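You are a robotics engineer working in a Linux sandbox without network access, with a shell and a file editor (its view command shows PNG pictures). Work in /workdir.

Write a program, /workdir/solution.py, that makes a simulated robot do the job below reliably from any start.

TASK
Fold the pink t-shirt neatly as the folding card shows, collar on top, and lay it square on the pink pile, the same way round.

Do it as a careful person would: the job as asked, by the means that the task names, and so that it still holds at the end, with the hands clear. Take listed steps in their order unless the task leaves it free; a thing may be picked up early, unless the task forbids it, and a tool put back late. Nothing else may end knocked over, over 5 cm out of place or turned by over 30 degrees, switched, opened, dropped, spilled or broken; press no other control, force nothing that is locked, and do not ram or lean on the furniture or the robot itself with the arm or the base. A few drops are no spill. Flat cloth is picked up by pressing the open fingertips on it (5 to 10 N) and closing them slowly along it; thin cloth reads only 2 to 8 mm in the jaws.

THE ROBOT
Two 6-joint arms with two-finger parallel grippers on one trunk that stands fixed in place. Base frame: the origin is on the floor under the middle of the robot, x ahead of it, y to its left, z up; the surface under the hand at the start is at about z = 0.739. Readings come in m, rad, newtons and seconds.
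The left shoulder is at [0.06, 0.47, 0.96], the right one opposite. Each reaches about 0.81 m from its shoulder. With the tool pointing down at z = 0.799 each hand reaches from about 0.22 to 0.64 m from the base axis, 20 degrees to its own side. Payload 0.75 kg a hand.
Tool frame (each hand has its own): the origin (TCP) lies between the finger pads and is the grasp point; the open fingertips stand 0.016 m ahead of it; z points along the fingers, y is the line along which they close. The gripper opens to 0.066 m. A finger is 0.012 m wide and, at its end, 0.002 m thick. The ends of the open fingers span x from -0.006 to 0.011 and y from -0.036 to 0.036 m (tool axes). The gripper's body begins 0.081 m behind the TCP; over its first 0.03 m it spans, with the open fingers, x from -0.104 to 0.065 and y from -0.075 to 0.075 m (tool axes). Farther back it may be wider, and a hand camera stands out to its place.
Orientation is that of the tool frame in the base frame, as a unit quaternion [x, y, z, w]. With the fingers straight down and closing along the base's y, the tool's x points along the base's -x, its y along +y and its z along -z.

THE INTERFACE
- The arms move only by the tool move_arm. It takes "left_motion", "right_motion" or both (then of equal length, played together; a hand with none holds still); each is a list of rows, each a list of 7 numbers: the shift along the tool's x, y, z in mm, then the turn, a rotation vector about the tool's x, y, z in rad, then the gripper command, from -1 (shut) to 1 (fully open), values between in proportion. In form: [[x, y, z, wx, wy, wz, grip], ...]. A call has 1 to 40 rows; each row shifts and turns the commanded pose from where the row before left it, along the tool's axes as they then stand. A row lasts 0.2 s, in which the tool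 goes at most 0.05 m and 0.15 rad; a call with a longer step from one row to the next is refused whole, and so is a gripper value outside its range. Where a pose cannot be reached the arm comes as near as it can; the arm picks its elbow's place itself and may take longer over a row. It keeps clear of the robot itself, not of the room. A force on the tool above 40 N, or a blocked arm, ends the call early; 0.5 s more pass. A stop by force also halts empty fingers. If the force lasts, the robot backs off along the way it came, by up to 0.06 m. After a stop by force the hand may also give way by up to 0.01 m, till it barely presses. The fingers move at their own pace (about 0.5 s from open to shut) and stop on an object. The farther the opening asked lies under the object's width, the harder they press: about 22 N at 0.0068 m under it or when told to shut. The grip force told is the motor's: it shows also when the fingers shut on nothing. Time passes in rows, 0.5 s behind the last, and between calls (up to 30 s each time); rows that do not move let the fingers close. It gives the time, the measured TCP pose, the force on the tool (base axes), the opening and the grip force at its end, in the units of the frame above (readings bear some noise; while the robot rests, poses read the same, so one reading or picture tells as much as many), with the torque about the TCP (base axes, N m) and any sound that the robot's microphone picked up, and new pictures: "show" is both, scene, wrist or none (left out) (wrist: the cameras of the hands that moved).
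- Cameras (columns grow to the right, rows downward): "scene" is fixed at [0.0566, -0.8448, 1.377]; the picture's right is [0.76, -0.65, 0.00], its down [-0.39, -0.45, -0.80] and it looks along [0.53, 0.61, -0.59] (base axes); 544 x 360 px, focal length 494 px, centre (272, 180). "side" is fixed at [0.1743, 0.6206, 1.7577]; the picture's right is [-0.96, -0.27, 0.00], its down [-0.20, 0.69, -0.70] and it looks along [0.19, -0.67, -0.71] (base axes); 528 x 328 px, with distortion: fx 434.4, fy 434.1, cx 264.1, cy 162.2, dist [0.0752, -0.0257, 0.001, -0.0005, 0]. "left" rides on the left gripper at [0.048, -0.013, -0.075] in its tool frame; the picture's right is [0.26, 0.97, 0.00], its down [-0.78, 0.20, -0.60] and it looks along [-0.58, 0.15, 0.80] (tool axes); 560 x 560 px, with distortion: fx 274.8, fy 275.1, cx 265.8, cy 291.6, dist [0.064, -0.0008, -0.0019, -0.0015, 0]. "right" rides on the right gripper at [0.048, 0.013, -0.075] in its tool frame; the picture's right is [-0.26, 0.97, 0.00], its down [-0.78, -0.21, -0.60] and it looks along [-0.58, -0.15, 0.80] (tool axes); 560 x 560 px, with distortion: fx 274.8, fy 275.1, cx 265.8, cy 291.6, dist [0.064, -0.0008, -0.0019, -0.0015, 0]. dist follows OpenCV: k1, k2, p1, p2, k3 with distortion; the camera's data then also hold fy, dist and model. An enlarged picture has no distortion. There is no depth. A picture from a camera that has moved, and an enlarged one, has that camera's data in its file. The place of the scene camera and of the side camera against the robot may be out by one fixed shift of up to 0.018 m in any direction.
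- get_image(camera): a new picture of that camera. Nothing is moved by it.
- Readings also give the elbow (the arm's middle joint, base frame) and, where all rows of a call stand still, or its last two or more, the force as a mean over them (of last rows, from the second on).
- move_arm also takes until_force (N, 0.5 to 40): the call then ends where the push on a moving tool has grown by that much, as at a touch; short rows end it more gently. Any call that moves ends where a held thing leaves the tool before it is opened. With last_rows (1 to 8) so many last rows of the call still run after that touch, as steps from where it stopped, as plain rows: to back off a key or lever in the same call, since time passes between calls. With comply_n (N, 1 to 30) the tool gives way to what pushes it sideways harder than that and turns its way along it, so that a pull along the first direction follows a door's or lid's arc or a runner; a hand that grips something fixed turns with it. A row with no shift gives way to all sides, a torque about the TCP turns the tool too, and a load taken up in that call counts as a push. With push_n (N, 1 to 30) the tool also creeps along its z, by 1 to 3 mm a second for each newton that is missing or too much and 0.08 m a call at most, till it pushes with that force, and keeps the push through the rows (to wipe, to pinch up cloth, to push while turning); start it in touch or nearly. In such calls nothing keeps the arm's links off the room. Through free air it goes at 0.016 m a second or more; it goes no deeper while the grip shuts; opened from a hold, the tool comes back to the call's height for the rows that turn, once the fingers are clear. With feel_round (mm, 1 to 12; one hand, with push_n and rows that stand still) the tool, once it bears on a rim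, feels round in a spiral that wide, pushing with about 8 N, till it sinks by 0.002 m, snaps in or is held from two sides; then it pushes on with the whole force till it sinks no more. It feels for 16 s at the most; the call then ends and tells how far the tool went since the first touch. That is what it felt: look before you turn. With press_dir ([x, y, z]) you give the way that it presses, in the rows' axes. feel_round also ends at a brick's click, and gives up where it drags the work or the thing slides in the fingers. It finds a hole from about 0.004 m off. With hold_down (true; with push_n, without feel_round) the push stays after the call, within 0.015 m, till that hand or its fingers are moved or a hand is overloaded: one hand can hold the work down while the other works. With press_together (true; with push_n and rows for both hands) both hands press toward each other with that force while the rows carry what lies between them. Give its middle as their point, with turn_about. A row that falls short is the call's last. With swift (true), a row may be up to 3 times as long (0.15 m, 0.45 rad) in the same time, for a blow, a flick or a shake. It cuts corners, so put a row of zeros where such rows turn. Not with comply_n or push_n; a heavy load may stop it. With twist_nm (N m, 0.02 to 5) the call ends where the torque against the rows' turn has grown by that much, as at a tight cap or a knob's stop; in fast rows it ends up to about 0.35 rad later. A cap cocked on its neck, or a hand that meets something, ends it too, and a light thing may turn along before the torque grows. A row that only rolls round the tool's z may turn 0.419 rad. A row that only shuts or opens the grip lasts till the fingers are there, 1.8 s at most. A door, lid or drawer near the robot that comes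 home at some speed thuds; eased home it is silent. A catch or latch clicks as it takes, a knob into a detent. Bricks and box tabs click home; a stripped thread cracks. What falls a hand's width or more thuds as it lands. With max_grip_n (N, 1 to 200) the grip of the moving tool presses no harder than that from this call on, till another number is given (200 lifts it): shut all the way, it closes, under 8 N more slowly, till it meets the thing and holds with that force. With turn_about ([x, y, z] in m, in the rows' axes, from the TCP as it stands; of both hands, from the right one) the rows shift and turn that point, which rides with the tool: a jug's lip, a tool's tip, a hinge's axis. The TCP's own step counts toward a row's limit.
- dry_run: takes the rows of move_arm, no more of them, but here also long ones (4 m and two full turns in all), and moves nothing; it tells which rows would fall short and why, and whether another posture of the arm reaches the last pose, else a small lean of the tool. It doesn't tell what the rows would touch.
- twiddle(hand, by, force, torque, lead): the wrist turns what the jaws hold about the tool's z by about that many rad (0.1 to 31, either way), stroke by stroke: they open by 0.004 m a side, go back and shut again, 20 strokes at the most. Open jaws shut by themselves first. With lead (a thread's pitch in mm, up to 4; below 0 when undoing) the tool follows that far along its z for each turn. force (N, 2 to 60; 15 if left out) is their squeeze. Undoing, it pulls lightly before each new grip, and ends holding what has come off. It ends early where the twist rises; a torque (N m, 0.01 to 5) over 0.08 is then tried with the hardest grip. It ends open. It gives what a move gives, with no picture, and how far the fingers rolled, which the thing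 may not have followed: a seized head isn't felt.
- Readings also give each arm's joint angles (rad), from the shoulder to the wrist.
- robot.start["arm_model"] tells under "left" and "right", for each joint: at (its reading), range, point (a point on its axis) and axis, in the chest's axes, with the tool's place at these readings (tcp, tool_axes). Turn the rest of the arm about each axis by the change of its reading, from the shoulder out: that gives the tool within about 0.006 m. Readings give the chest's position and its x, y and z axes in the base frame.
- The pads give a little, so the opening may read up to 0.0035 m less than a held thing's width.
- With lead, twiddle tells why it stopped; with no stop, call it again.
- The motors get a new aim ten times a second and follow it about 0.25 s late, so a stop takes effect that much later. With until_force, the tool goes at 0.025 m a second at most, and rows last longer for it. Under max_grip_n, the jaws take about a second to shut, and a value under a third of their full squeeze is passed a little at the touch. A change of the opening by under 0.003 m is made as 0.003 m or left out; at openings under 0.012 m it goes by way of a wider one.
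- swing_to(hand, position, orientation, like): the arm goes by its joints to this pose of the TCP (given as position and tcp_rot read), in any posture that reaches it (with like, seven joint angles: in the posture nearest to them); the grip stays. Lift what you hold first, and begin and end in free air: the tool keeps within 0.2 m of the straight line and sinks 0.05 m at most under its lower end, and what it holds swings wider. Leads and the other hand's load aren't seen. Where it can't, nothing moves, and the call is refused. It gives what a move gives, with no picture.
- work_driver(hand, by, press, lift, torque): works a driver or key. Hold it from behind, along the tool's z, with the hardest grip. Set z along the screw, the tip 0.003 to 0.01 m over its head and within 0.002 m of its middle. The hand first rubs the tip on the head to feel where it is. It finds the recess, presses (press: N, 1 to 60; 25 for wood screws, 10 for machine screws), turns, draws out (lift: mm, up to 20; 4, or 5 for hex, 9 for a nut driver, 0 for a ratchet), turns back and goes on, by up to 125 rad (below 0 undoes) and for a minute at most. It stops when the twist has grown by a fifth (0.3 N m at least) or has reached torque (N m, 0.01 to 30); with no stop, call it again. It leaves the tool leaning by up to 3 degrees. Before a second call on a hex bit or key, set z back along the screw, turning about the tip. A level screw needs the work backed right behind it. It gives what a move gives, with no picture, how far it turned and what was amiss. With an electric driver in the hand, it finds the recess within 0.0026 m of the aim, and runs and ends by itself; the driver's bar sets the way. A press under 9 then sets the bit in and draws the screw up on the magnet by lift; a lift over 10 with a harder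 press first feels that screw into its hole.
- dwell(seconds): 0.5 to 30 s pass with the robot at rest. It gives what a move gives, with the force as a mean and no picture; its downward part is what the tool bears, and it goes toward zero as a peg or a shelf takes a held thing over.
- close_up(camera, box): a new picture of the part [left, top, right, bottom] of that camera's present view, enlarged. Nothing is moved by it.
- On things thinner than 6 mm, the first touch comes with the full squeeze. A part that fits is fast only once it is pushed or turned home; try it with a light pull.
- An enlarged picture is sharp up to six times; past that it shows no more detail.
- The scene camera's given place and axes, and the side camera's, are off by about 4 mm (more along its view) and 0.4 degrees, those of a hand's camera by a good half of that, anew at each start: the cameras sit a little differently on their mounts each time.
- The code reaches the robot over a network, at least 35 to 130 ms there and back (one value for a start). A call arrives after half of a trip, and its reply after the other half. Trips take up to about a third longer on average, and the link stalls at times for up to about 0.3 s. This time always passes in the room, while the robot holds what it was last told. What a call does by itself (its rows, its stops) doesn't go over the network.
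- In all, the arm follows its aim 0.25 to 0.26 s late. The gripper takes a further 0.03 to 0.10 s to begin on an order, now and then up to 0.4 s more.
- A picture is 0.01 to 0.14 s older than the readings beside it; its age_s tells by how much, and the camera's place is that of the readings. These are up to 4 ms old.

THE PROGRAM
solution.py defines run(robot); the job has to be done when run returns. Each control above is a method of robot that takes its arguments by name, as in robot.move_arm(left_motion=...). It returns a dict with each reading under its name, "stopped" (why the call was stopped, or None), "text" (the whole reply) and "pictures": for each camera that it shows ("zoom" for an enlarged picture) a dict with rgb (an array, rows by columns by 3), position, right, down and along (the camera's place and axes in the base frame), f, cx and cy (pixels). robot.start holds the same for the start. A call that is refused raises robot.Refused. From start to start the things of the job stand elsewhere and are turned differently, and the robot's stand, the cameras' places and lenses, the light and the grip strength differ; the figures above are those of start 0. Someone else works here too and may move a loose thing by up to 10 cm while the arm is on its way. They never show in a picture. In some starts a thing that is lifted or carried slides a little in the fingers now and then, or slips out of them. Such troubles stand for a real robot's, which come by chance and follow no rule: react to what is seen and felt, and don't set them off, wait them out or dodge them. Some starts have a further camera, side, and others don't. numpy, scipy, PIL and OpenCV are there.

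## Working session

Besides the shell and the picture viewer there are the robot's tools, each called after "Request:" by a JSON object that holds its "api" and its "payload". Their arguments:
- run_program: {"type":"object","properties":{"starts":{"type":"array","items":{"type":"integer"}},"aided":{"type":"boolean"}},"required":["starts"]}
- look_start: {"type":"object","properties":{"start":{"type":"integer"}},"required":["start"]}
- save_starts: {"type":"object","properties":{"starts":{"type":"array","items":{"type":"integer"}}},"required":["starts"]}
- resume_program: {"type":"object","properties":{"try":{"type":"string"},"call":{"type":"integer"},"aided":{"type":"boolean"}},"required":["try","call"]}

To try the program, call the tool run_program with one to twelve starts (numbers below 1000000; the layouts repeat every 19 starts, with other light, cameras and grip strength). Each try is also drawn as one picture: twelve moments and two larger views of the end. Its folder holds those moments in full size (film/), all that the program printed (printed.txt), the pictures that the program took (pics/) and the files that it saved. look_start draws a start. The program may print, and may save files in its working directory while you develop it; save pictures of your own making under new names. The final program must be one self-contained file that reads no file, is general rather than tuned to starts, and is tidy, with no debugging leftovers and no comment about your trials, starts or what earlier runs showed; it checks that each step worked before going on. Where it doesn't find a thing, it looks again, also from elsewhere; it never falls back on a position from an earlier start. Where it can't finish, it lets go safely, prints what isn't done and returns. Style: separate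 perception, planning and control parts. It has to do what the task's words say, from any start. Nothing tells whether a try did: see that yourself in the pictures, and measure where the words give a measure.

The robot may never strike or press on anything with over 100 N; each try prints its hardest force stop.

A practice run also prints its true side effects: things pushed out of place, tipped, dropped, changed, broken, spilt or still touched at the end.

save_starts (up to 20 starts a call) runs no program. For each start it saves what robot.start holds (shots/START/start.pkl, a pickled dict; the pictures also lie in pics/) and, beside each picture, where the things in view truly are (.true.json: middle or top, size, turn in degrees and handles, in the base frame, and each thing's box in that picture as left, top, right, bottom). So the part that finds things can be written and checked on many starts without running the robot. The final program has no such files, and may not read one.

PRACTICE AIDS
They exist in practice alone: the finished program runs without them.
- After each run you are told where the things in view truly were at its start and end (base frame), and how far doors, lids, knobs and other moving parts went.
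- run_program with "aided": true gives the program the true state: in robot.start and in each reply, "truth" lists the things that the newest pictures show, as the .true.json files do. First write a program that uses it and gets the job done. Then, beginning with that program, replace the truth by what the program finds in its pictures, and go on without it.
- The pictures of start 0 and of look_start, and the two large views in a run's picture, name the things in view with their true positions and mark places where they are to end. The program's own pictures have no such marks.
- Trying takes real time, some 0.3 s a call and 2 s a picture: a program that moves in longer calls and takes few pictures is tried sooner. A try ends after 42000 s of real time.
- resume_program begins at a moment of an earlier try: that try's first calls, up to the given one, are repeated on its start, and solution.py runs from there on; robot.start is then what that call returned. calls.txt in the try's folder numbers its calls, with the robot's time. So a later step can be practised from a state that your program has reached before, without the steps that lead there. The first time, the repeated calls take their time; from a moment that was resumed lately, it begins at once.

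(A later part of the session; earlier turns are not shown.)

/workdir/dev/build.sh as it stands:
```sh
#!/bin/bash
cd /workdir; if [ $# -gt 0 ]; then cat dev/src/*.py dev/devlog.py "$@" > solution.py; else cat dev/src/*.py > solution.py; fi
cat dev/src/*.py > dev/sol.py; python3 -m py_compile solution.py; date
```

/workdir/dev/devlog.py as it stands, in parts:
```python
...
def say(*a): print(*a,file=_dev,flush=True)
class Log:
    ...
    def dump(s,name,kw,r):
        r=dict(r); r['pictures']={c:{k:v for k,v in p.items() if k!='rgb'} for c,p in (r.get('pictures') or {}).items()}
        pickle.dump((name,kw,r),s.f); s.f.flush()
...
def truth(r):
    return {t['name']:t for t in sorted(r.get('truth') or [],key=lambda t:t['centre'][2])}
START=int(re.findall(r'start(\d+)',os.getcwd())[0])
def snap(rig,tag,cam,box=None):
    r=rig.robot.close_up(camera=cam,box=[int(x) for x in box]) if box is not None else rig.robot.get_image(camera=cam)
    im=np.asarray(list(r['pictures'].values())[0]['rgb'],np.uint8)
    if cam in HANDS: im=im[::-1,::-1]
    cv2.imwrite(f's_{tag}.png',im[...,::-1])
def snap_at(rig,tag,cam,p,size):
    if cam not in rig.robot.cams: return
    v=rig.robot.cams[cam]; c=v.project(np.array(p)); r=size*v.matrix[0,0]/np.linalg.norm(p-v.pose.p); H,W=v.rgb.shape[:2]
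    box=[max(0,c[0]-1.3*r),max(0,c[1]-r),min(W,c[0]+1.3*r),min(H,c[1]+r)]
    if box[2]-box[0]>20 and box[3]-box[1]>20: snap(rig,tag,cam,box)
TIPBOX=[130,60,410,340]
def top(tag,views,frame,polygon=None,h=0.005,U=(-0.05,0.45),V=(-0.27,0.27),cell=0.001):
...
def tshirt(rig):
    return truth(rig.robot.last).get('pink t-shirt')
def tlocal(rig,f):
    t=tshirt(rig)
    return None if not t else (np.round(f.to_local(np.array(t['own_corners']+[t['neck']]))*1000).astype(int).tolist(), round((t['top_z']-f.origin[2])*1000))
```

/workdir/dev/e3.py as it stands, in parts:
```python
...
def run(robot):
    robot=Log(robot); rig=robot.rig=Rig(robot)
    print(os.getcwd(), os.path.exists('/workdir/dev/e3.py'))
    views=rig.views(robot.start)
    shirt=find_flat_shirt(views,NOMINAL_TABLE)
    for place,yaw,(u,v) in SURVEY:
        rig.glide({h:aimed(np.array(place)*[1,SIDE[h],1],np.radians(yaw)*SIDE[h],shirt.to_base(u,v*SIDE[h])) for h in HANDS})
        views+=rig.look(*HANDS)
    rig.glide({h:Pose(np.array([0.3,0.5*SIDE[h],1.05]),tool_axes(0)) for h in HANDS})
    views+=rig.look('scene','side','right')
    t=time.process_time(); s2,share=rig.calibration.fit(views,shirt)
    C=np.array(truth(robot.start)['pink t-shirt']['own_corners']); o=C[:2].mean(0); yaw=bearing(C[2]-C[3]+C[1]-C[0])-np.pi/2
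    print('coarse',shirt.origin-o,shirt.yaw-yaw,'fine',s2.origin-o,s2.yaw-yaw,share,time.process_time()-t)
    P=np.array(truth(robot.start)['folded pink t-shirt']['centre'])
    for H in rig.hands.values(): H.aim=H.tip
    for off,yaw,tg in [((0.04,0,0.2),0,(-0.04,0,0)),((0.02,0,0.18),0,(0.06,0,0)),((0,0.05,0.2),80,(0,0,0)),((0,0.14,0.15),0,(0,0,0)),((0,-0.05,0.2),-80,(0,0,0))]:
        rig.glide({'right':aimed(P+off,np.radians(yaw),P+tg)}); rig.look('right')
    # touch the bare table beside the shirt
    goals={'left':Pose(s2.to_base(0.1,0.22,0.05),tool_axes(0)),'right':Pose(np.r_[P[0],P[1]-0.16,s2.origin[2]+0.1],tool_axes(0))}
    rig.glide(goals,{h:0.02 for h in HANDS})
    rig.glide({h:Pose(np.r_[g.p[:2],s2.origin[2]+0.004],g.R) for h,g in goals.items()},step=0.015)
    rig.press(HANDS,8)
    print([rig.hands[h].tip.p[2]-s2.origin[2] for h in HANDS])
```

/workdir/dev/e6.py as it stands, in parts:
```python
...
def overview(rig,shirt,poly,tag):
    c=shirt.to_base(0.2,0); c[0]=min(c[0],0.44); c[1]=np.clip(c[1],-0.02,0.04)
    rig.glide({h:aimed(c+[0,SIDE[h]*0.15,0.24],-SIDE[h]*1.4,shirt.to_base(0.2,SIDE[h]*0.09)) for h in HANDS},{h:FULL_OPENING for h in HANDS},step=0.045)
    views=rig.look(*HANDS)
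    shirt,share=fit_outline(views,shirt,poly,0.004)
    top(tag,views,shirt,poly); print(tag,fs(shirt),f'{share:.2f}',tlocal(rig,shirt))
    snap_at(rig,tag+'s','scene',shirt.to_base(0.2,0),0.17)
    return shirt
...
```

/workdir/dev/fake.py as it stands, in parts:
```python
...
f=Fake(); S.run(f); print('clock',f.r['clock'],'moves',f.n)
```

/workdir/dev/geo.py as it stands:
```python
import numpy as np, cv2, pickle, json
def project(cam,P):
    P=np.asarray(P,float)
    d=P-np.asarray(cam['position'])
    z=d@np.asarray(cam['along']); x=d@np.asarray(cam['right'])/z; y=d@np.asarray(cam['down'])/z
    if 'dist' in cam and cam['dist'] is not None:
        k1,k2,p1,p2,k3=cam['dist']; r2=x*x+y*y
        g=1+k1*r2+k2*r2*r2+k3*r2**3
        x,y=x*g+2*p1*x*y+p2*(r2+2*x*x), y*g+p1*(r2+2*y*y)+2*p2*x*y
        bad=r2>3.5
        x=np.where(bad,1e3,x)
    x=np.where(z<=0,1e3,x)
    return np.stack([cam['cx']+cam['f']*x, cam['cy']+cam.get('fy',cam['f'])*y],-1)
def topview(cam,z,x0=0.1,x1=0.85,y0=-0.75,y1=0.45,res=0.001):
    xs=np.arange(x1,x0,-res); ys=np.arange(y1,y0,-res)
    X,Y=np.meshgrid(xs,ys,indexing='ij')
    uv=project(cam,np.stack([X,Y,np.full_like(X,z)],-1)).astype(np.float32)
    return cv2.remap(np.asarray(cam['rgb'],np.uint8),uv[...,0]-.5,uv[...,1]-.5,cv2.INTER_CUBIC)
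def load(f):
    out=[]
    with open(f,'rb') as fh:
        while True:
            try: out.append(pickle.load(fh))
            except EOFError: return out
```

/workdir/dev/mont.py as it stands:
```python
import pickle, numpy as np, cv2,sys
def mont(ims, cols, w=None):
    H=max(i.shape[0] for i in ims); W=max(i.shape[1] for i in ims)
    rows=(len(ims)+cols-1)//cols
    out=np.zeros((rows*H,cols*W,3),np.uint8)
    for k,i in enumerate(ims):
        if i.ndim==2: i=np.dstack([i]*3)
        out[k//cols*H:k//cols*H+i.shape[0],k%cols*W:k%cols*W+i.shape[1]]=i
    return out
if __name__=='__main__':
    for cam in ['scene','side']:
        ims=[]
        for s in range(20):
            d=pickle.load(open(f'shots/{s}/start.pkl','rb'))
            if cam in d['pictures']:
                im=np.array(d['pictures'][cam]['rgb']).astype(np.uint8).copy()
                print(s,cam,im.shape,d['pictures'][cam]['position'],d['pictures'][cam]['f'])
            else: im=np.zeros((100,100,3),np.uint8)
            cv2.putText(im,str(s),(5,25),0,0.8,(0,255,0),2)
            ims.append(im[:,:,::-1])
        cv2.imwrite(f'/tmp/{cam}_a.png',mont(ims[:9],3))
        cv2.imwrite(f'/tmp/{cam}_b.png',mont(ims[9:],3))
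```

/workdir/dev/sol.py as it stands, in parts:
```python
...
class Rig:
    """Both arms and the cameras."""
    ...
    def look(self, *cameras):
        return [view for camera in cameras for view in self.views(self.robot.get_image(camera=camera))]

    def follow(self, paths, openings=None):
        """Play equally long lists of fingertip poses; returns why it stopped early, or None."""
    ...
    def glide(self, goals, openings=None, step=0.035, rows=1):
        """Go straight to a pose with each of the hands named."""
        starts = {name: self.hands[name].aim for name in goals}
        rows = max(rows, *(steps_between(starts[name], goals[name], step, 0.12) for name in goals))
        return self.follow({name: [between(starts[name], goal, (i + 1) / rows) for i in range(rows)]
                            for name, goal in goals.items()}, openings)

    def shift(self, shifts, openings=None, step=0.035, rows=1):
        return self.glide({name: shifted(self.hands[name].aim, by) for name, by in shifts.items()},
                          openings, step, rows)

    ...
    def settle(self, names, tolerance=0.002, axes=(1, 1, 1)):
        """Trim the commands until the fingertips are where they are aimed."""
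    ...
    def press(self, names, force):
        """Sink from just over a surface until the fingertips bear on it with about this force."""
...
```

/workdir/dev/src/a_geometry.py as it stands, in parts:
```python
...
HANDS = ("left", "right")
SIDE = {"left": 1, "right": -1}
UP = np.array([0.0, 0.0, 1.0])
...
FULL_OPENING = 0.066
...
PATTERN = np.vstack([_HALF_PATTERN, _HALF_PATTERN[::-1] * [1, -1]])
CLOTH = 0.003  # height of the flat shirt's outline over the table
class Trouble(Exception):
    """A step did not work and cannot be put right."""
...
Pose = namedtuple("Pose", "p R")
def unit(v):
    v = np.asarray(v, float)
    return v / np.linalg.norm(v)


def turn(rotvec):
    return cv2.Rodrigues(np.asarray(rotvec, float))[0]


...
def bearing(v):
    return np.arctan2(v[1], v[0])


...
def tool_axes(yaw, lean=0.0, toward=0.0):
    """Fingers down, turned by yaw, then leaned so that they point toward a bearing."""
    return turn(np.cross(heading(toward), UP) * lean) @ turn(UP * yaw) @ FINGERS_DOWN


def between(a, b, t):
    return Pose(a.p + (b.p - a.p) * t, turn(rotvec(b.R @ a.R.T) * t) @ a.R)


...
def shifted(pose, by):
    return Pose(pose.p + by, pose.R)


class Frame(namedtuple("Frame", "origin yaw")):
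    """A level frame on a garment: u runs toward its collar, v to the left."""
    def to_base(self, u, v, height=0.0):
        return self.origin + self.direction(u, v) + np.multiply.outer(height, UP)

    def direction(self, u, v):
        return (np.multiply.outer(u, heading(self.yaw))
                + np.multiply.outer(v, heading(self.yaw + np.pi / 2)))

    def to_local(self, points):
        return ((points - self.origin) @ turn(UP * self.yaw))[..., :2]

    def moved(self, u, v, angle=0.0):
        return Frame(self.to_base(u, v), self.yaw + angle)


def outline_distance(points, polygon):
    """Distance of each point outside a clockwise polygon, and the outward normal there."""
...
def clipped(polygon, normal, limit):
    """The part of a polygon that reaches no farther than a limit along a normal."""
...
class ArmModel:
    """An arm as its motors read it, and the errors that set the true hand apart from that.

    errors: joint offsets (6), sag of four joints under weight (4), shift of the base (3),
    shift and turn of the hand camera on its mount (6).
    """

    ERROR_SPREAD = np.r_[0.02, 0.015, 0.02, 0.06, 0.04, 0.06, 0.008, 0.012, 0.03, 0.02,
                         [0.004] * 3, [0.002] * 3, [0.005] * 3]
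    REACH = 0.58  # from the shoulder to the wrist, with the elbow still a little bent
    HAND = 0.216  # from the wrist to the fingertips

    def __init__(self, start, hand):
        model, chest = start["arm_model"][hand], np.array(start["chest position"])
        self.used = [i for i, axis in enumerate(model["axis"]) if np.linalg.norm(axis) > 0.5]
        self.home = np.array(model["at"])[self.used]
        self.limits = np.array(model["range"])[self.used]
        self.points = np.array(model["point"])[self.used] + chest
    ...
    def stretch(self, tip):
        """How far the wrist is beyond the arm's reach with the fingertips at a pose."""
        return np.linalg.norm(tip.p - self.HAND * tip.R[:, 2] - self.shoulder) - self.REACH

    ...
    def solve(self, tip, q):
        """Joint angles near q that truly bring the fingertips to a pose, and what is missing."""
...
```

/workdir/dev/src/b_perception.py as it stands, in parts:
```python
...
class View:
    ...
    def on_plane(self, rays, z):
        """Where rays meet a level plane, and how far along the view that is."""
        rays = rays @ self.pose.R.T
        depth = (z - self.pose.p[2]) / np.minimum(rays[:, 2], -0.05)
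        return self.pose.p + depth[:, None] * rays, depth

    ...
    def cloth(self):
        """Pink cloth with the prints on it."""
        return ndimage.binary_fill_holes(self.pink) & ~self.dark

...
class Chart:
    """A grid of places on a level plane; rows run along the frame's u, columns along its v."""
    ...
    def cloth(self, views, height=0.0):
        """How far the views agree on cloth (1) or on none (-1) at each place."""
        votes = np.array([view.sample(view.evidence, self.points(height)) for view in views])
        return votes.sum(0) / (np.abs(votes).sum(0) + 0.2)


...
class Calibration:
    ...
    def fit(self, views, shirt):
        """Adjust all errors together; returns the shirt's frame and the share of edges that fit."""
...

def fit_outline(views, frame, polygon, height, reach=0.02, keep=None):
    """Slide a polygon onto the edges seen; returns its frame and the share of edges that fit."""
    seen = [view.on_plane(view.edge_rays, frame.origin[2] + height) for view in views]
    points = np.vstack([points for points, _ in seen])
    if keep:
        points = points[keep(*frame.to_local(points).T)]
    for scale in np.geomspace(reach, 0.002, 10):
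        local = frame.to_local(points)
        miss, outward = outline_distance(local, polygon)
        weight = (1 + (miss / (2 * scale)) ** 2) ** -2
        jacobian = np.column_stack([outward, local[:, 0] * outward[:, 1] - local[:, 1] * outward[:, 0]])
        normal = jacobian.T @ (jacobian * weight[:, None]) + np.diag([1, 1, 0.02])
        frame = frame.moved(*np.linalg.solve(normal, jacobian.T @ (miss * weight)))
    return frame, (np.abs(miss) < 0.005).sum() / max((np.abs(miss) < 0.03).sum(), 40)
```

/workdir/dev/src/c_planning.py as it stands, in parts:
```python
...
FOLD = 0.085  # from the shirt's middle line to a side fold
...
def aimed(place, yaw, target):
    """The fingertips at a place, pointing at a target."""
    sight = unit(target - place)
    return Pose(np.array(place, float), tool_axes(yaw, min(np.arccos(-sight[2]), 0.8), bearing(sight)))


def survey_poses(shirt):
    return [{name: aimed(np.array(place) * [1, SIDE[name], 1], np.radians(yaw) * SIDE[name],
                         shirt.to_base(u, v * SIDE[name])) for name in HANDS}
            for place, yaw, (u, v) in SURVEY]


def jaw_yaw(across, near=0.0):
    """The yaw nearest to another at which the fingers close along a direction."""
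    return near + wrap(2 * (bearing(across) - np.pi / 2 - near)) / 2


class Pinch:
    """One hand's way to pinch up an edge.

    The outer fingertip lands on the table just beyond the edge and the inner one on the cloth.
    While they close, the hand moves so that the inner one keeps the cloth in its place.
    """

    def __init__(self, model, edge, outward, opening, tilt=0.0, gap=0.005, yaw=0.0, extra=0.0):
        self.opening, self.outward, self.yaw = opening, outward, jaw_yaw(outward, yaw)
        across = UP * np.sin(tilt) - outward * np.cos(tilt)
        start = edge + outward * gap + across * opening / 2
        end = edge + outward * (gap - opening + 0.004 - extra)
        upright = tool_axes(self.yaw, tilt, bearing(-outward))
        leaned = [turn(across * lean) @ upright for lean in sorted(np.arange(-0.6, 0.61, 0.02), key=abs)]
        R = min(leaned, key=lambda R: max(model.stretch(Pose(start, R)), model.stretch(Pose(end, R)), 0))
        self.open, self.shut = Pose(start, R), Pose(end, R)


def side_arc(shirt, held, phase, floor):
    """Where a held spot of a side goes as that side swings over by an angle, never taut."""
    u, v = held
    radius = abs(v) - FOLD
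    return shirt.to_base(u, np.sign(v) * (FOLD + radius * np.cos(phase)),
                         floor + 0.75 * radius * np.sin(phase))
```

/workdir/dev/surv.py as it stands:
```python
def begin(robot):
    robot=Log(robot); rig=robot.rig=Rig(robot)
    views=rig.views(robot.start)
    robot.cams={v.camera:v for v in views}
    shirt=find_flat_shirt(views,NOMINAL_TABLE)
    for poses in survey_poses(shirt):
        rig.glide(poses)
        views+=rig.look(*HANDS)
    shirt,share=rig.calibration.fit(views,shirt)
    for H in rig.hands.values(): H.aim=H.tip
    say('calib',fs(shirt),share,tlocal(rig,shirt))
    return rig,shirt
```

View /tmp/m1.png

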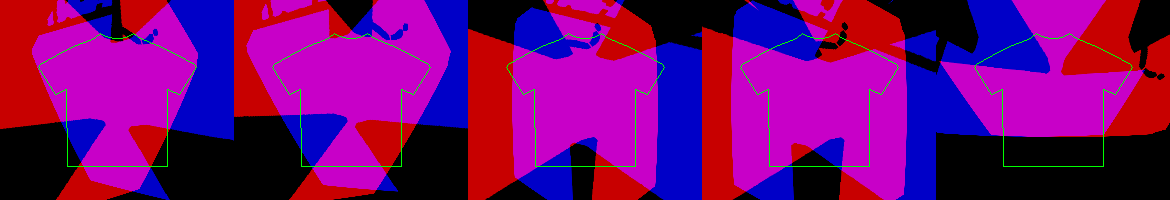

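```bash
cd /workdir; python3 - <<'E'
import sys,cv2,glob
sys.path.insert(0,'dev')
from mont import mont
ims=[]
for r in sorted(glob.glob('runs/004_*'))[:8:2]:
    fs=sorted(glob.glob(r+'/pics/*_right.png'))
    ims+=[cv2.resize(cv2.imread(f)[::-1,::-1],(400,400),interpolation=cv2.INTER_AREA) for f in (fs[-6],fs[-5])]
cv2.imwrite('/tmp/m.png',mont(ims,4))
E
sed -n 19,40p dev/geo.py; cat runs/004_start0/pics/027_right.json | head -c 600
```

```text
def load(f):
    out=[]
    with open(f,'rb') as fh:
        while True:
            try: out.append(pickle.load(fh))
            except EOFError: return out
{"position": [0.4473, -0.4123, 1.0654], "right": [0.2506, 0.9639, -0.0893], "down": [0.9337, -0.2163, 0.2855], "along": [0.2559, -0.155, -0.9542], "f": 274.8, "cx": 265.8, "cy": 291.6, "fy": 275.1, "dist": [0.064, -0.0008, -0.0019, -0.0015, 0], "model": "radial", "age_s": 0.024}
```

View /tmp/m.png

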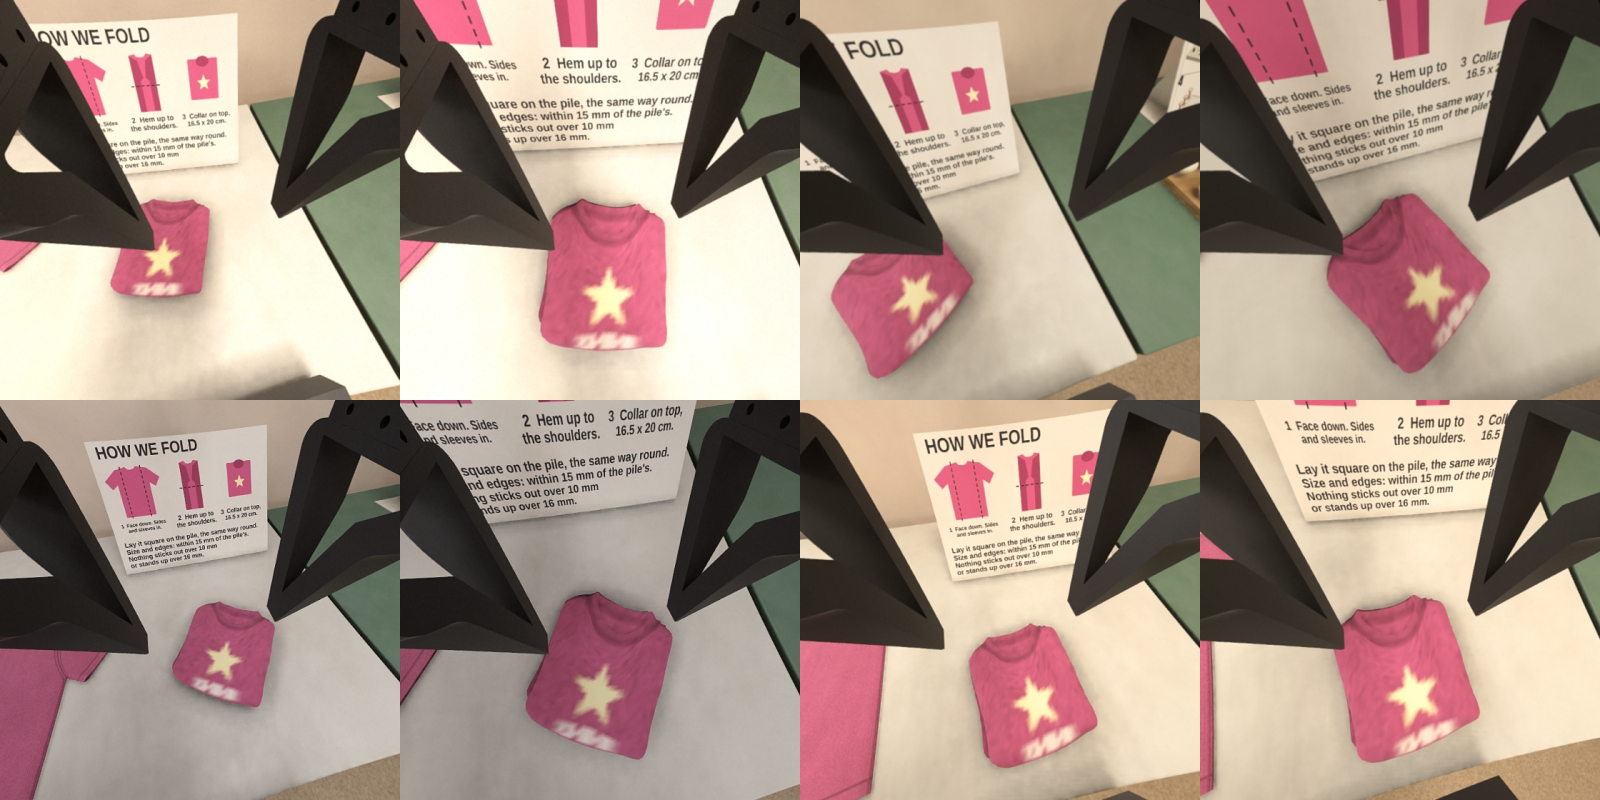

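```bash
cd /workdir; python3 - <<'E'
p='dev/src/a_geometry.py'; s=open(p).read(); s=s.replace("REACH = 0.58 ","REACH = 0.585 "); open(p,'w').write(s)
p='dev/src/c_planning.py'; s=open(p).read()
a=s.index('class Pinch'); b=s.index('def side_arc')
s=s[:a]+'''class Pinch:
    """One hand's way to pinch up an edge of a garment.

    The outer fingertip lands on the table just beyond the edge and the inner one on the cloth; the
    tool is tilted so that both touch. edge and outward are given in the garment's frame.
    """

    GAP = 0.009

    def __init__(self, edge, outward, bite, thickness, yaw=0.0, lean=(0.0, 0.0), travel=0.0):
        self.edge, self.outward, self.yaw, self.lean = np.array(edge), unit(outward), yaw, lean
        self.opening = bite + self.GAP
        self.tilt = np.arcsin(thickness / self.opening)
        self.held = self.edge - bite * self.outward
        self.travel = travel

    def pose(self, model, frame):
        """The fingertips' pose on the cloth, leaned about the closing line if the arm is short."""
        outward = frame.direction(*self.outward)
        across = UP * np.sin(self.tilt) - outward * np.cos(self.tilt)
        place = frame.to_base(*self.edge) + outward * self.GAP + across * self.opening / 2
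        upright = tool_axes(jaw_yaw(outward, self.yaw), self.tilt, bearing(-outward))
        wanted = np.cross(frame.direction(*self.lean), UP) @ across
        poses = [Pose(place, turn(across * (wanted + lean)) @ upright)
                 for lean in sorted(np.linspace(-0.5, 0.5, 51), key=abs)]
        return min(poses, key=lambda pose: max(model.stretch(pose), 0))


'''+s[b:]
open(p,'w').write(s)
p='dev/src/b_perception.py'; s=open(p).read()
a=s.index('def fit_outline')
s=s[:a]+'''def fit_outline(views, frame, polygon, height, reach=0.02, keep=None):
    """Slide a polygon onto the edges seen; returns its frame and the share of edges that fit."""
    points, trust = [], []
    for view in views:
        points.append(view.on_plane(view.edge_rays, frame.origin[2] + height)[0])
        sight = points[-1] - view.pose.p
        trust.append((sight[:, 2] / np.linalg.norm(sight, axis=1)) ** 2)
    points, trust = np.vstack(points), np.concatenate(trust)
    if keep:
        kept = keep(*frame.to_local(points).T)
        points, trust = points[kept], trust[kept]
    if len(points) < 20:
        return frame, 0.0
    pivot = np.median(frame.to_local(points), axis=0)
    frame, polygon = frame.moved(*pivot), polygon - pivot
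    for scale in np.geomspace(reach, 0.002, 12):
        local = frame.to_local(points)
        miss, outward = outline_distance(local, polygon)
        weight = trust * (1 + (miss / (2 * scale)) ** 2) ** -2
        jacobian = np.column_stack([outward, local[:, 0] * outward[:, 1] - local[:, 1] * outward[:, 0]])
        normal = jacobian.T @ (jacobian * weight[:, None]) + np.diag([1, 1, 0.02])
        frame = frame.moved(*np.linalg.solve(normal, jacobian.T @ (miss * weight)))
    return frame.moved(*-pivot), (np.abs(miss) < 0.005).sum() / max((np.abs(miss) < 0.03).sum(), 40)


'''
open(p,'w').write(s)
E
cat >> dev/devlog.py <<'E'
_vf=open('views.pkl','wb'); _views=Rig.views
def _logged_views(self,reply):
    vs=_views(self,reply)
    for v in vs:
        v.n=self.robot.n; pickle.dump((v.n,v.camera,tuple(v.pose),v.q,{k:x for k,x in reply['pictures'][v.camera].items() if k!='rgb'}),_vf); _vf.flush()
    return vs
Rig.views=_logged_views
def edges(views,f,us,h=0.006):
    ch=Chart(f,(-0.05,0.45),(-0.27,0.27),0.001); c=ch.cloth(views,h)>0; out=[]
    for u in us:
        i=np.flatnonzero(c[int((u+0.05)*1000)]); out.append(f'{i[0]-270}:{i[-1]-270}' if len(i) else '-')
    for v in (-0.07,0,0.07):
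        i=np.flatnonzero(c[:,int((v+0.27)*1000)]); out.append(f'u{i[0]-50}:{i[-1]-50}' if len(i) else '-')
    return ' '.join(out)
E
cat > dev/e7.py <<'E'
#    travel, sleeve bite, side bite, hem bite/thickness, carry mode, carry bite/thickness
VAR=[(0,.018,.020,.022,.006,'fold',.025,.008),(1,.018,.020,.022,.006,'fold',.025,.008),(0,.018,.020,.022,.009,'open',.028,.009),(1,.018,.020,.022,.009,'fold',.035,.010),
     (0,.015,.016,.028,.008,'fold',.035,.014),(1,.015,.016,.028,.008,'open',.035,.012),(0,.022,.024,.018,.006,'fold',.020,.008),(1,.022,.024,.018,.006,'open',.028,.009),
     (0,.018,.020,.022,.003,'fold',.030,.004),(1,.018,.020,.028,.012,'fold',.045,.012),(0,.015,.020,.028,.012,'open',.035,.008),(1,.015,.020,.022,.006,'fold',.030,.012)]
STARTS=[0,1,2,3,4,5,6,17,8,12,13,11]
V=VAR[STARTS.index(START%19)]
def overview(rig,shirt,poly,tag,mid=0.19,us=(0.012,0.1,0.2,0.3,0.36)):
    c=shirt.to_base(mid,0); c[0]=min(c[0],0.44); c[1]=np.clip(c[1],-0.02,0.04)
    rig.glide({h:aimed(c+[0,SIDE[h]*0.16,0.27],-SIDE[h]*1.75,shirt.to_base(mid,SIDE[h]*0.07)) for h in HANDS},{h:FULL_OPENING for h in HANDS},step=0.045)
    views=rig.look(*HANDS)
    shirt,share=fit_outline(views,shirt,poly,0.004)
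    top(tag,views,shirt,poly); say(tag,fs(shirt),f'{share:.2f}',tlocal(rig,shirt),edges(views,shirt,us))
    snap_at(rig,tag+'s','scene',shirt.to_base(mid,0),0.15)
    return shirt
def slide(rig,shirt,by,spots):
    def poses(f,z): return {h:Pose(f.to_base(*spots[h],z),tool_axes(0)) for h in HANDS}
    rig.glide(poses(shirt,0.05),{h:0 for h in HANDS},step=0.045)
    rig.glide(poses(shirt,0.002),step=0.016)
    rig.press(HANDS,7)
    rig.shift({h:by for h in HANDS},step=0.018)
    rig.shift({h:UP*0.05 for h in HANDS},step=0.025)
    return Frame(shirt.origin+by,shirt.yaw)
def take(rig,shirt,poly,P,tag,height=CLOTH):
    todo=list(P); frames={h:shirt for h in P}
    for attempt in range(3):
        pose=lambda h:P[h].pose(rig.models[h],frames[h])
        rig.glide({h:shifted(pose(h),UP*0.045) for h in todo},{h:FULL_OPENING for h in todo},step=0.045)
        for h in todo:
            e=P[h].edge; old=frames[h].to_base(*e)
            frames[h],share=fit_outline(rig.look(h),frames[h],poly,height,keep=lambda u,v:np.hypot(u-e[0],v-e[1])<0.085)
            say(tag,h,'local',np.round((frames[h].to_base(*e)-old)*1000),f'{share:.2f}',fs(frames[h]))
        rig.glide({h:shifted(pose(h),UP*0.022) for h in todo},{h:P[h].opening for h in todo},rows=2)
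        rig.settle(todo,0.003,(1,1,0))
        rig.glide({h:pose(h) for h in todo},step=0.012)
        rig.press(todo,8)
        for h in todo: snap(rig,tag+h[0]+'0',h,TIPBOX)
        rig.shift({h:-P[h].travel*(P[h].opening/2-0.003)*frames[h].direction(*P[h].outward)-UP*np.sin(P[h].tilt)*P[h].opening/2 for h in todo},{h:0 for h in todo},rows=int(min(P[h].opening for h in todo)/0.0035))
        print(tag,[rig.hands[h].read_opening for h in P],end=' ')
        todo=[h for h in P if not rig.hands[h].holds]
        if not todo: return frames
        rig.shift({h:UP*0.03 for h in todo})
    raise Trouble('pinch '+tag)
def fold_side(rig,shirt,near,poly,goal,tag):
    s=SIDE[near]; far=HANDS[near=='left']
    u=max(0.025,0.25-shirt.to_base(0,s*0.145)[0])
    P={near:Pinch((0.284,s*0.228),(-0.52,s*0.85),V[1],0.002,travel=V[0]),far:Pinch((u,s*0.1505),(0,s),V[2],0.0015,travel=V[0])}
    held={h:p.held for h,p in P.items()}
    frames=take(rig,shirt,poly,P,tag)
    floor=0.011; ph0=np.radians(55)
    rig.follow({h:[Pose(side_arc(frames[h].moved(0,s*0.012*(1-V[0])),held[h],ph,floor),rig.hands[h].aim.R) for ph in np.linspace(0,ph0,5)[1:]] for h in HANDS})
    rig.glide({h:Pose(side_arc(goal,held[h],ph0,floor),tool_axes(-s*0.4*(h==near))) for h in HANDS},step=0.022)
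    views=rig.look(*HANDS)
    shirt,share=fit_outline(views,goal.moved(0,-s*0.015),poly,CLOTH,keep=lambda u,v:v*s<0.04)
    say(tag,'apex',fs(shirt),share,tlocal(rig,shirt))
    N=10; paths={}
    for h in HANDS:
        a=rig.hands[h].aim; off=a.p-side_arc(shirt,held[h],ph0,floor)
        b=Pose(a.p,tool_axes(shirt.yaw-s*0.5*(h==near),0.5*(h==far),bearing(shirt.direction(0,s))))
        paths[h]=[Pose(side_arc(shirt,held[h],ph0+(np.pi-ph0)*t,floor)+off*max(0,1-2*t),between(a,b,t).R) for t in np.arange(1,N+1)/N]
    rig.follow(paths)
    d=shirt.direction(0,-s)
    rig.shift({h:d*0.010+UP*0.003 for h in HANDS},{h:0.02 for h in HANDS},rows=2)
    rig.shift({h:UP*0.06+d*0.01 for h in HANDS},step=0.03)
    return shirt
def fold_hem(rig,shirt,poly,tag):
    P={h:Pinch((0,SIDE[h]*0.062),(-1,0),V[3],V[4],yaw=SIDE[h]*np.pi/2,lean=(0,-SIDE[h]*0.26),travel=V[0]) for h in HANDS}
    rig.glide({h:Pose(shirt.to_base(0.06,SIDE[h]*0.13,0.15),tool_axes(0)) for h in HANDS},step=0.045)
    rig.glide({h:Pose(shirt.to_base(0.03,SIDE[h]*0.11,0.10),P[h].pose(rig.models[h],shirt).R) for h in HANDS},step=0.045)
    take(rig,shirt,poly,P,tag,0.006)
    R={h:tool_axes(shirt.yaw+SIDE[h]*np.pi/2,0.26,shirt.yaw-SIDE[h]*np.pi/2) for h in HANDS}
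    rig.glide({h:Pose(shirt.to_base(0.035,P[h].held[1],0.18),R[h]) for h in HANDS},step=0.022)
    snap_at(rig,tag+'a','scene',shirt.to_base(0.1,0,0.08),0.17)
    for h in HANDS: snap(rig,tag+h[0]+'1',h,TIPBOX)
    rig.glide({h:Pose(shirt.to_base(0.15,P[h].held[1],0.15),R[h]) for h in HANDS},step=0.025)
    views=rig.look(*HANDS)
    for v in views: cv2.imwrite(f's_{tag}{v.camera[0]}2.png',v.rgb[::-1,::-1,::-1])
    ch=Chart(shirt,(0.15,0.45),(-0.04,0.04),0.002); c=ch.cloth(views,0.003).mean(1)
    end=ch.u[np.argmax(np.cumsum(c))]
    shirt,share=fit_outline(views,shirt.moved(end-0.388,0),poly,0.004,keep=lambda u,v:u>0.29)
    say(tag,'apex',end,fs(shirt),share,tlocal(rig,shirt))
    paths={}
    for h in HANDS:
        a=rig.hands[h].aim; b=Pose(shirt.to_base(0.385-V[3],P[h].held[1],0.016),tool_axes(shirt.yaw+SIDE[h]*np.pi/2,0.26,shirt.yaw-SIDE[h]*np.pi/2))
        paths[h]=[shifted(between(a,b,t),UP*0.1*t*(1-t)) for t in np.arange(1,10)/9]
    rig.follow(paths)
    snap_at(rig,tag+'b','scene',shirt.to_base(0.29,0),0.15)
    d=shirt.direction(1,0)
    rig.shift({h:d*0.012+UP*0.003 for h in HANDS},{h:0.025 for h in HANDS},rows=2)
    rig.shift({h:UP*0.07+d*0.01 for h in HANDS},step=0.03)
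    rig.glide({h:Pose(np.array([0.42,SIDE[h]*0.16,0.95]),tool_axes(SIDE[h]*0.6)) for h in HANDS},step=0.045)
    return shirt
def carry(rig,shirt,poly,pile,tag):
    H=rig.hands['right']; mode,bite,thick=V[5:]
    rig.glide({'left':aimed(np.array([0.36,0.30,0.95]),-1.3,shirt.to_base(0.29,0.15))},step=0.045)
    if mode=='open':
        c=shirt.to_base(0.28,0); a=np.radians(-75)
        rig.glide({'right':Pose(c+UP*0.06,tool_axes(0.9))},{'right':0.06},step=0.045)
        rig.glide({'right':Pose(c+UP*0.015,tool_axes(0.9))},step=0.015); rig.press(['right'],7)
        c2=np.array([0.40,0.0,H.aim.p[2]])
        rig.glide({'right':Pose(c2,tool_axes(0.9))},step=0.015); rig.press(['right'],7)
        rig.glide({'right':Pose(H.aim.p,tool_axes(0.9+a))}); rig.shift({'right':UP*0.06})
        shirt=Frame(np.r_[c2[:2],shirt.origin[2]],shirt.yaw+a).moved(-0.28,0)
        shirt=overview(rig,shirt,poly,'D2',0.29,(0.21,0.29,0.36))
        rig.glide({'left':aimed(np.array([0.36,0.30,0.95]),-1.3,shirt.to_base(0.15,0))},step=0.045)
        P=Pinch((0.387,0),(1,0),bite,thick,travel=V[0]); sg=1
    else:
        P=Pinch((0.19,0),(-1,0),bite,thick,yaw=np.pi/2,travel=V[0]); sg=-1
    shirt=take(rig,shirt,poly,{'right':P},tag,0.008)['right']
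    L=0.197-bite; y0=jaw_yaw(shirt.direction(1,0),P.yaw)
    rig.glide({'right':Pose(shirt.to_base(P.held[0]-sg*0.03,0,0.06),tool_axes(y0))},step=0.015)
    snap(rig,tag+'r1','right',TIPBOX)
    rig.glide({'right':Pose(shirt.to_base(P.held[0]-sg*0.09,0,L+0.02),tool_axes(y0))},step=0.02)
    rig.shift({'right':UP*0.06},step=0.02)
    snap_at(rig,tag+'a','scene',H.aim.p-UP*0.1,0.15); snap(rig,tag+'al','left')
    y1=pile.yaw-np.pi/2
    rig.glide({'right':Pose((H.aim.p+pile.to_base(0,0,L+0.04))/2,tool_axes((y0+y1)/2))},step=0.025)
    rig.glide({'right':Pose(pile.to_base(-sg*0.10,0,L+0.04),tool_axes(y1)),'left':aimed(np.array([0.38,0.02,0.92]),-1.4,np.array([0.40,-0.12,0.74]))},step=0.025)
    snap_at(rig,tag+'b','scene',H.aim.p-UP*0.12,0.17); snap(rig,tag+'bl','left'); snap(rig,tag+'br','right')
    rig.glide({'right':Pose(pile.to_base(-sg*0.11,0,L-0.012),tool_axes(y1))},step=0.018)
    path=[]
    for t in np.arange(1,15)/14:
        th=t*np.pi/2; d=L-0.012*(1-t)
        path.append(Pose(pile.to_base(-sg*0.0985+sg*d*np.sin(th),0,d*np.cos(th)+0.012*t),tool_axes(y1,0.3*t*(pile.to_base(sg*0.08,0)[0]<0.27),np.pi)))
    rig.follow({'right':path[:7]}); snap_at(rig,tag+'c','scene',pile.to_base(0,0,0.06),0.15); snap(rig,tag+'cl','left')
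    rig.follow({'right':path[7:]}); snap_at(rig,tag+'d','scene',pile.to_base(0,0,0.02),0.13)
    d=pile.direction(sg,0)
    rig.shift({'right':d*0.014+UP*0.003},{'right':0.035},rows=3)
    rig.shift({'right':UP*0.08},step=0.02)
    rig.glide({'right':aimed(pile.to_base(0.02,0,0.24),pile.yaw-0.3,pile.to_base(-0.05,0))},{'right':FULL_OPENING},step=0.045)
    views=rig.look('right'); f=pile.moved(-0.2,0)
    top('E',views,f,np.array([(.1005,.09),(.2995,.09),(.2995,-.09),(.1005,-.09)]),0.012,(0.04,0.36),(-0.16,0.16),0.0007)
    snap_at(rig,'Es','scene',pile.to_base(0,0),0.12); snap(rig,'El','left'); t=tshirt(rig)
    if t: say('E',np.round(pile.to_local(np.array(t['corners']))*1000).tolist(),tlocal(rig,pile))
def run(robot):
    rig,shirt=begin(robot); z=shirt.origin[2]
    for x in (0.27,0.45):
        rig.glide({'right':aimed(np.array([0.36,-0.40,1.08]),0.26,np.array([x,-0.42,z]))},step=0.045); rig.look('right')
        t=truth(rig.robot.last).get('folded pink t-shirt') or truth(robot.start).get('folded pink t-shirt') or dict(centre=[.38,-.45,.77],yaw=-110,foot_top_z=[0,.78])
    pile=Frame(np.r_[t['centre'][:2],z+0.042],np.radians(t['yaw']+90))
    for v in (0.03,-0.03):
        rig.glide({'right':aimed(pile.to_base(0.04,v,0.22),pile.yaw+0.26,pile.to_base(-0.04,0))},step=0.045); rig.look('right')
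    try:
        x0=min(shirt.to_base(0,v)[0] for v in (-.15,.15))
        poly=PATTERN; dy=0.10-shirt.origin[1]
        if abs(dy)>0.02:
            shirt=slide(rig,shirt,np.array([0,dy,0]),{'left':(0.21,0.125),'right':(0.19,-0.10)})
            shirt=overview(rig,shirt,poly,'A')
        shirt=fold_side(rig,shirt,'right',poly,Frame(np.array([max(0.235,x0-0.015),-0.025,z]),0),'R'); poly=clipped(poly,np.array([0,-1]),FOLD)
        shirt=overview(rig,shirt,poly,'B')
        c=shirt.to_base(0.025,0.145); dy=np.sqrt(0.567**2-(max(c[0],0.25)-0.06)**2)-0.47-c[1]
        shirt=slide(rig,shirt,np.array([0,dy,0]),{'left':(0.19,0.12),'right':(0.20,-0.06)})
        shirt=overview(rig,shirt,poly,'B2')
        shirt=fold_side(rig,shirt,'left',poly,Frame(np.array([max(0.278,x0),0.05,z]),0),'L'); poly=clipped(poly,np.array([0,1]),FOLD)
        shirt=overview(rig,shirt,poly,'C')
        shirt=fold_hem(rig,shirt,poly,'H'); poly=clipped(poly,np.array([-1,0]),-0.19)
        shirt=overview(rig,shirt,poly,'D',0.29,(0.21,0.29,0.36))
        carry(rig,shirt,poly,pile,'K')
    except Trouble as e: print('TROUBLE',e)
E
dev/build.sh dev/surv.py dev/e7.py; python3 dev/fake.py 3; python3 dev/fake.py 2 | tail -8;python3 dev/fake.py 17 | tail -8
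```

```text
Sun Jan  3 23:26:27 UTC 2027
R [0.003, 0.003] L [0.003, 0.003] call 49 left row 1 miss 0.0009 [ 1.1   0.44  2.08 -0.48  0.3   3.05]
call 50 left row 0 miss 0.0009 [ 1.1   0.47  2.08 -0.52  0.28  3.05]
call 50 left row 1 miss 0.0009 [ 1.1   0.5   2.07 -0.57  0.25  3.05]
call 50 right row 0 miss 0.0 [ 1.17  0.6   1.8  -0.41  0.43  3.05]
call 50 right row 1 miss 0.001 [ 1.17  0.63  1.8  -0.43  0.4   3.05]
call 51 left row 0 miss 0.0009 [ 1.1   0.51  2.07 -0.59  0.25  3.05]
call 51 right row 0 miss 0.001 [ 1.17  0.64  1.8  -0.44  0.4   3.05]
call 52 left row 0 miss 0.0009 [ 1.1   0.51  2.07 -0.59  0.24  3.05]
call 52 right row 0 miss 0.001 [ 1.17  0.64  1.8  -0.44  0.39  3.05]
call 53 left row 0 miss 0.0009 [ 1.09  0.52  2.06 -0.59  0.24  3.05]
call 53 left row 1 miss 0.0009 [ 1.09  0.52  2.06 -0.58  0.24  3.05]
call 53 left row 2 miss 0.0009 [ 1.08  0.52  2.06 -0.58  0.24  3.05]
call 53 left row 3 miss 0.0009 [ 1.08  0.52  2.05 -0.57  0.24  3.05]
call 53 left row 4 miss 0.0009 [ 1.07  0.53  2.05 -0.57  0.24  3.05]
call 53 left row 5 miss 0.0009 [ 1.07  0.53  2.05 -0.57  0.24  3.05]
call 53 left row 6 miss 0.0009 [ 1.07  0.53  2.04 -0.56  0.24  3.05]
call 53 left row 7 miss 0.0009 [ 1.06  0.54  2.04 -0.56  0.24  3.05]
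call 53 right row 0 miss 0.001 [ 1.17  0.64  1.79 -0.44  0.39  3.05]
call 53 right row 1 miss 0.001 [ 1.16  0.64  1.79 -0.43  0.39  3.05]
call 53 right row 2 miss 0.001 [ 1.16  0.65  1.78 -0.43  0.39  3.05]
call 53 right row 3 miss 0.001 [ 1.16  0.65  1.78 -0.42  0.39  3.05]
call 53 right row 4 miss 0.001 [ 1.15  0.65  1.78 -0.42  0.39  3.05]
call 53 right row 5 miss 0.0 [ 1.15  0.65  1.77 -0.42  0.39  3.05]
call 53 right row 6 miss 0.0 [ 1.15  0.66  1.77 -0.42  0.39  3.04]
call 53 right row 7 miss 0.0 [ 1.14  0.66  1.77 -0.41  0.39  3.03]
H [0.003, 0.003] K [0.003] clock 153.6 moves 78
call 53 right row 1 miss 0.001 [ 1.17  0.64  1.8  -0.44  0.39  3.05]
call 53 right row 2 miss 0.001 [ 1.17  0.64  1.8  -0.44  0.39  3.05]
call 53 right row 3 miss 0.001 [ 1.17  0.64  1.8  -0.45  0.39  3.05]
call 53 right row 4 miss 0.001 [ 1.17  0.65  1.8  -0.45  0.39  3.05]
call 53 right row 5 miss 0.001 [ 1.17  0.65  1.79 -0.45  0.39  3.05]
call 53 right row 6 miss 0.001 [ 1.17  0.65  1.79 -0.45  0.39  3.05]
call 53 right row 7 miss 0.001 [ 1.17  0.65  1.79 -0.45  0.38  3.05]
H [0.003, 0.003] K [0.003] clock 173.6 moves 90
call 5 left row 0 miss 0.0001 [ 0.97 -0.18  2.42 -0.3   0.1   0.97]
call 5 left row 1 miss 0.0001 [ 0.89 -0.17  2.41  0.31  0.1   0.18]
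call 5 left row 2 miss 0.0001 [ 0.81 -0.16  2.4   0.79  0.13 -0.46]
call 6 left row 6 miss 0.0001 [ 0.71  0.04  2.17  0.34  0.11 -0.22]
call 6 left row 7 miss 0.0001 [ 0.76  0.05  2.15 -0.19  0.13  0.46]
R [0.003, 0.003] call 27 right row 0 miss 0.0001 [0.77 1.2  0.71 0.01 0.56 0.27]
call 27 right row 1 miss 0.0001 [0.78 1.21 0.71 0.01 0.53 0.28]
L [0.003, 0.003] H [0.003, 0.003] K [0.003] clock 173.6 moves 89
```

```bash
cd /workdir; python3 - <<'E'
p='dev/e7.py'; s=open(p).read()
s=s.replace("Pinch((0,SIDE[h]*0.062),(-1,0)","Pinch((0,SIDE[h]*0.067),(-0.94,SIDE[h]*0.34)")
s=s.replace("b=Pose(shirt.to_base(0.385-V[3],P[h].held[1],0.016),tool_axes(shirt.yaw+SIDE[h]*np.pi/2,","b=Pose(shirt.to_base(0.385-P[h].held[0],P[h].held[1],0.016),tool_axes(shirt.yaw+SIDE[h]*1.75,")
s=s.replace("max(0.278,x0),0.05,z","max(0.272,x0),0.04,z").replace("max(0.235,x0-0.015),-0.025,z","max(0.235,x0-0.02),-0.025-max(0,x0-0.27),z")
open(p,'w').write(s)
p='dev/src/c_planning.py'; s=open(p).read()
s=s.replace('''    return [{name: aimed(np.array(place) * [1, SIDE[name], 1], np.radians(yaw) * SIDE[name],''','''    offset = np.clip((shirt.to_base(0.2, 0) - [0.44, 0, 0]) * [0.7, 0.5, 0], [-0.01, -0.06, 0], 0.06)
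    return [{name: aimed(place * np.array([1, SIDE[name], 1]) + offset, np.radians(yaw) * SIDE[name],''')
open(p,'w').write(s)
E
dev/build.sh dev/surv.py dev/e7.py; for s in 3 2 17 12 8 13; do python3 dev/fake.py $s | tail -4; done
```

```text
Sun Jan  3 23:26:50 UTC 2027
R [0.003, 0.003] L [0.003, 0.003] H [0.003, 0.003] K [0.003] clock 152.6 moves 78
call 4 right row 0 miss 0.0 [ 0.46 -0.54  2.6   0.5   0.39 -0.87]
call 4 right row 1 miss 0.0 [ 0.61 -0.51  2.57  0.11  0.38 -0.3 ]
call 6 left row 7 miss 0.0 [ 0.78  0.19  1.98  0.23  0.16 -0.01]
R [0.003, 0.003] L [0.003, 0.003] H [0.003, 0.003] K [0.003] clock 172.8 moves 90
R [0.003, 0.003] L [0.003, 0.003] call 43 left row 9 miss 0.0 [0.74 1.2  0.7  0.01 0.58 0.23]
call 44 left row 0 miss 0.0001 [0.75 1.2  0.7  0.01 0.55 0.24]
call 44 left row 1 miss 0.0001 [0.75 1.21 0.71 0.01 0.53 0.25]
H [0.003, 0.003] K [0.003] clock 172.6 moves 89
R [0.003, 0.003] L [0.003, 0.003] H [0.003, 0.003] K [0.003] clock 154.2 moves 79
call 6 left row 5 miss 0.0001 [ 0.61  0.01  2.2  -0.45  0.2   0.28]
call 6 right row 6 miss 0.0001 [ 0.75  0.21  1.95  0.28  0.17 -0.11]
call 6 right row 7 miss 0.0 [ 0.8   0.22  1.92 -0.12  0.2   0.43]
R [0.003, 0.003] L [0.003, 0.003] H [0.003, 0.003] K [0.003] clock 153.0 moves 78
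R [0.003, 0.003] L [0.003, 0.003] H [0.003, 0.003] K [0.003] clock 171.8 moves 90
```

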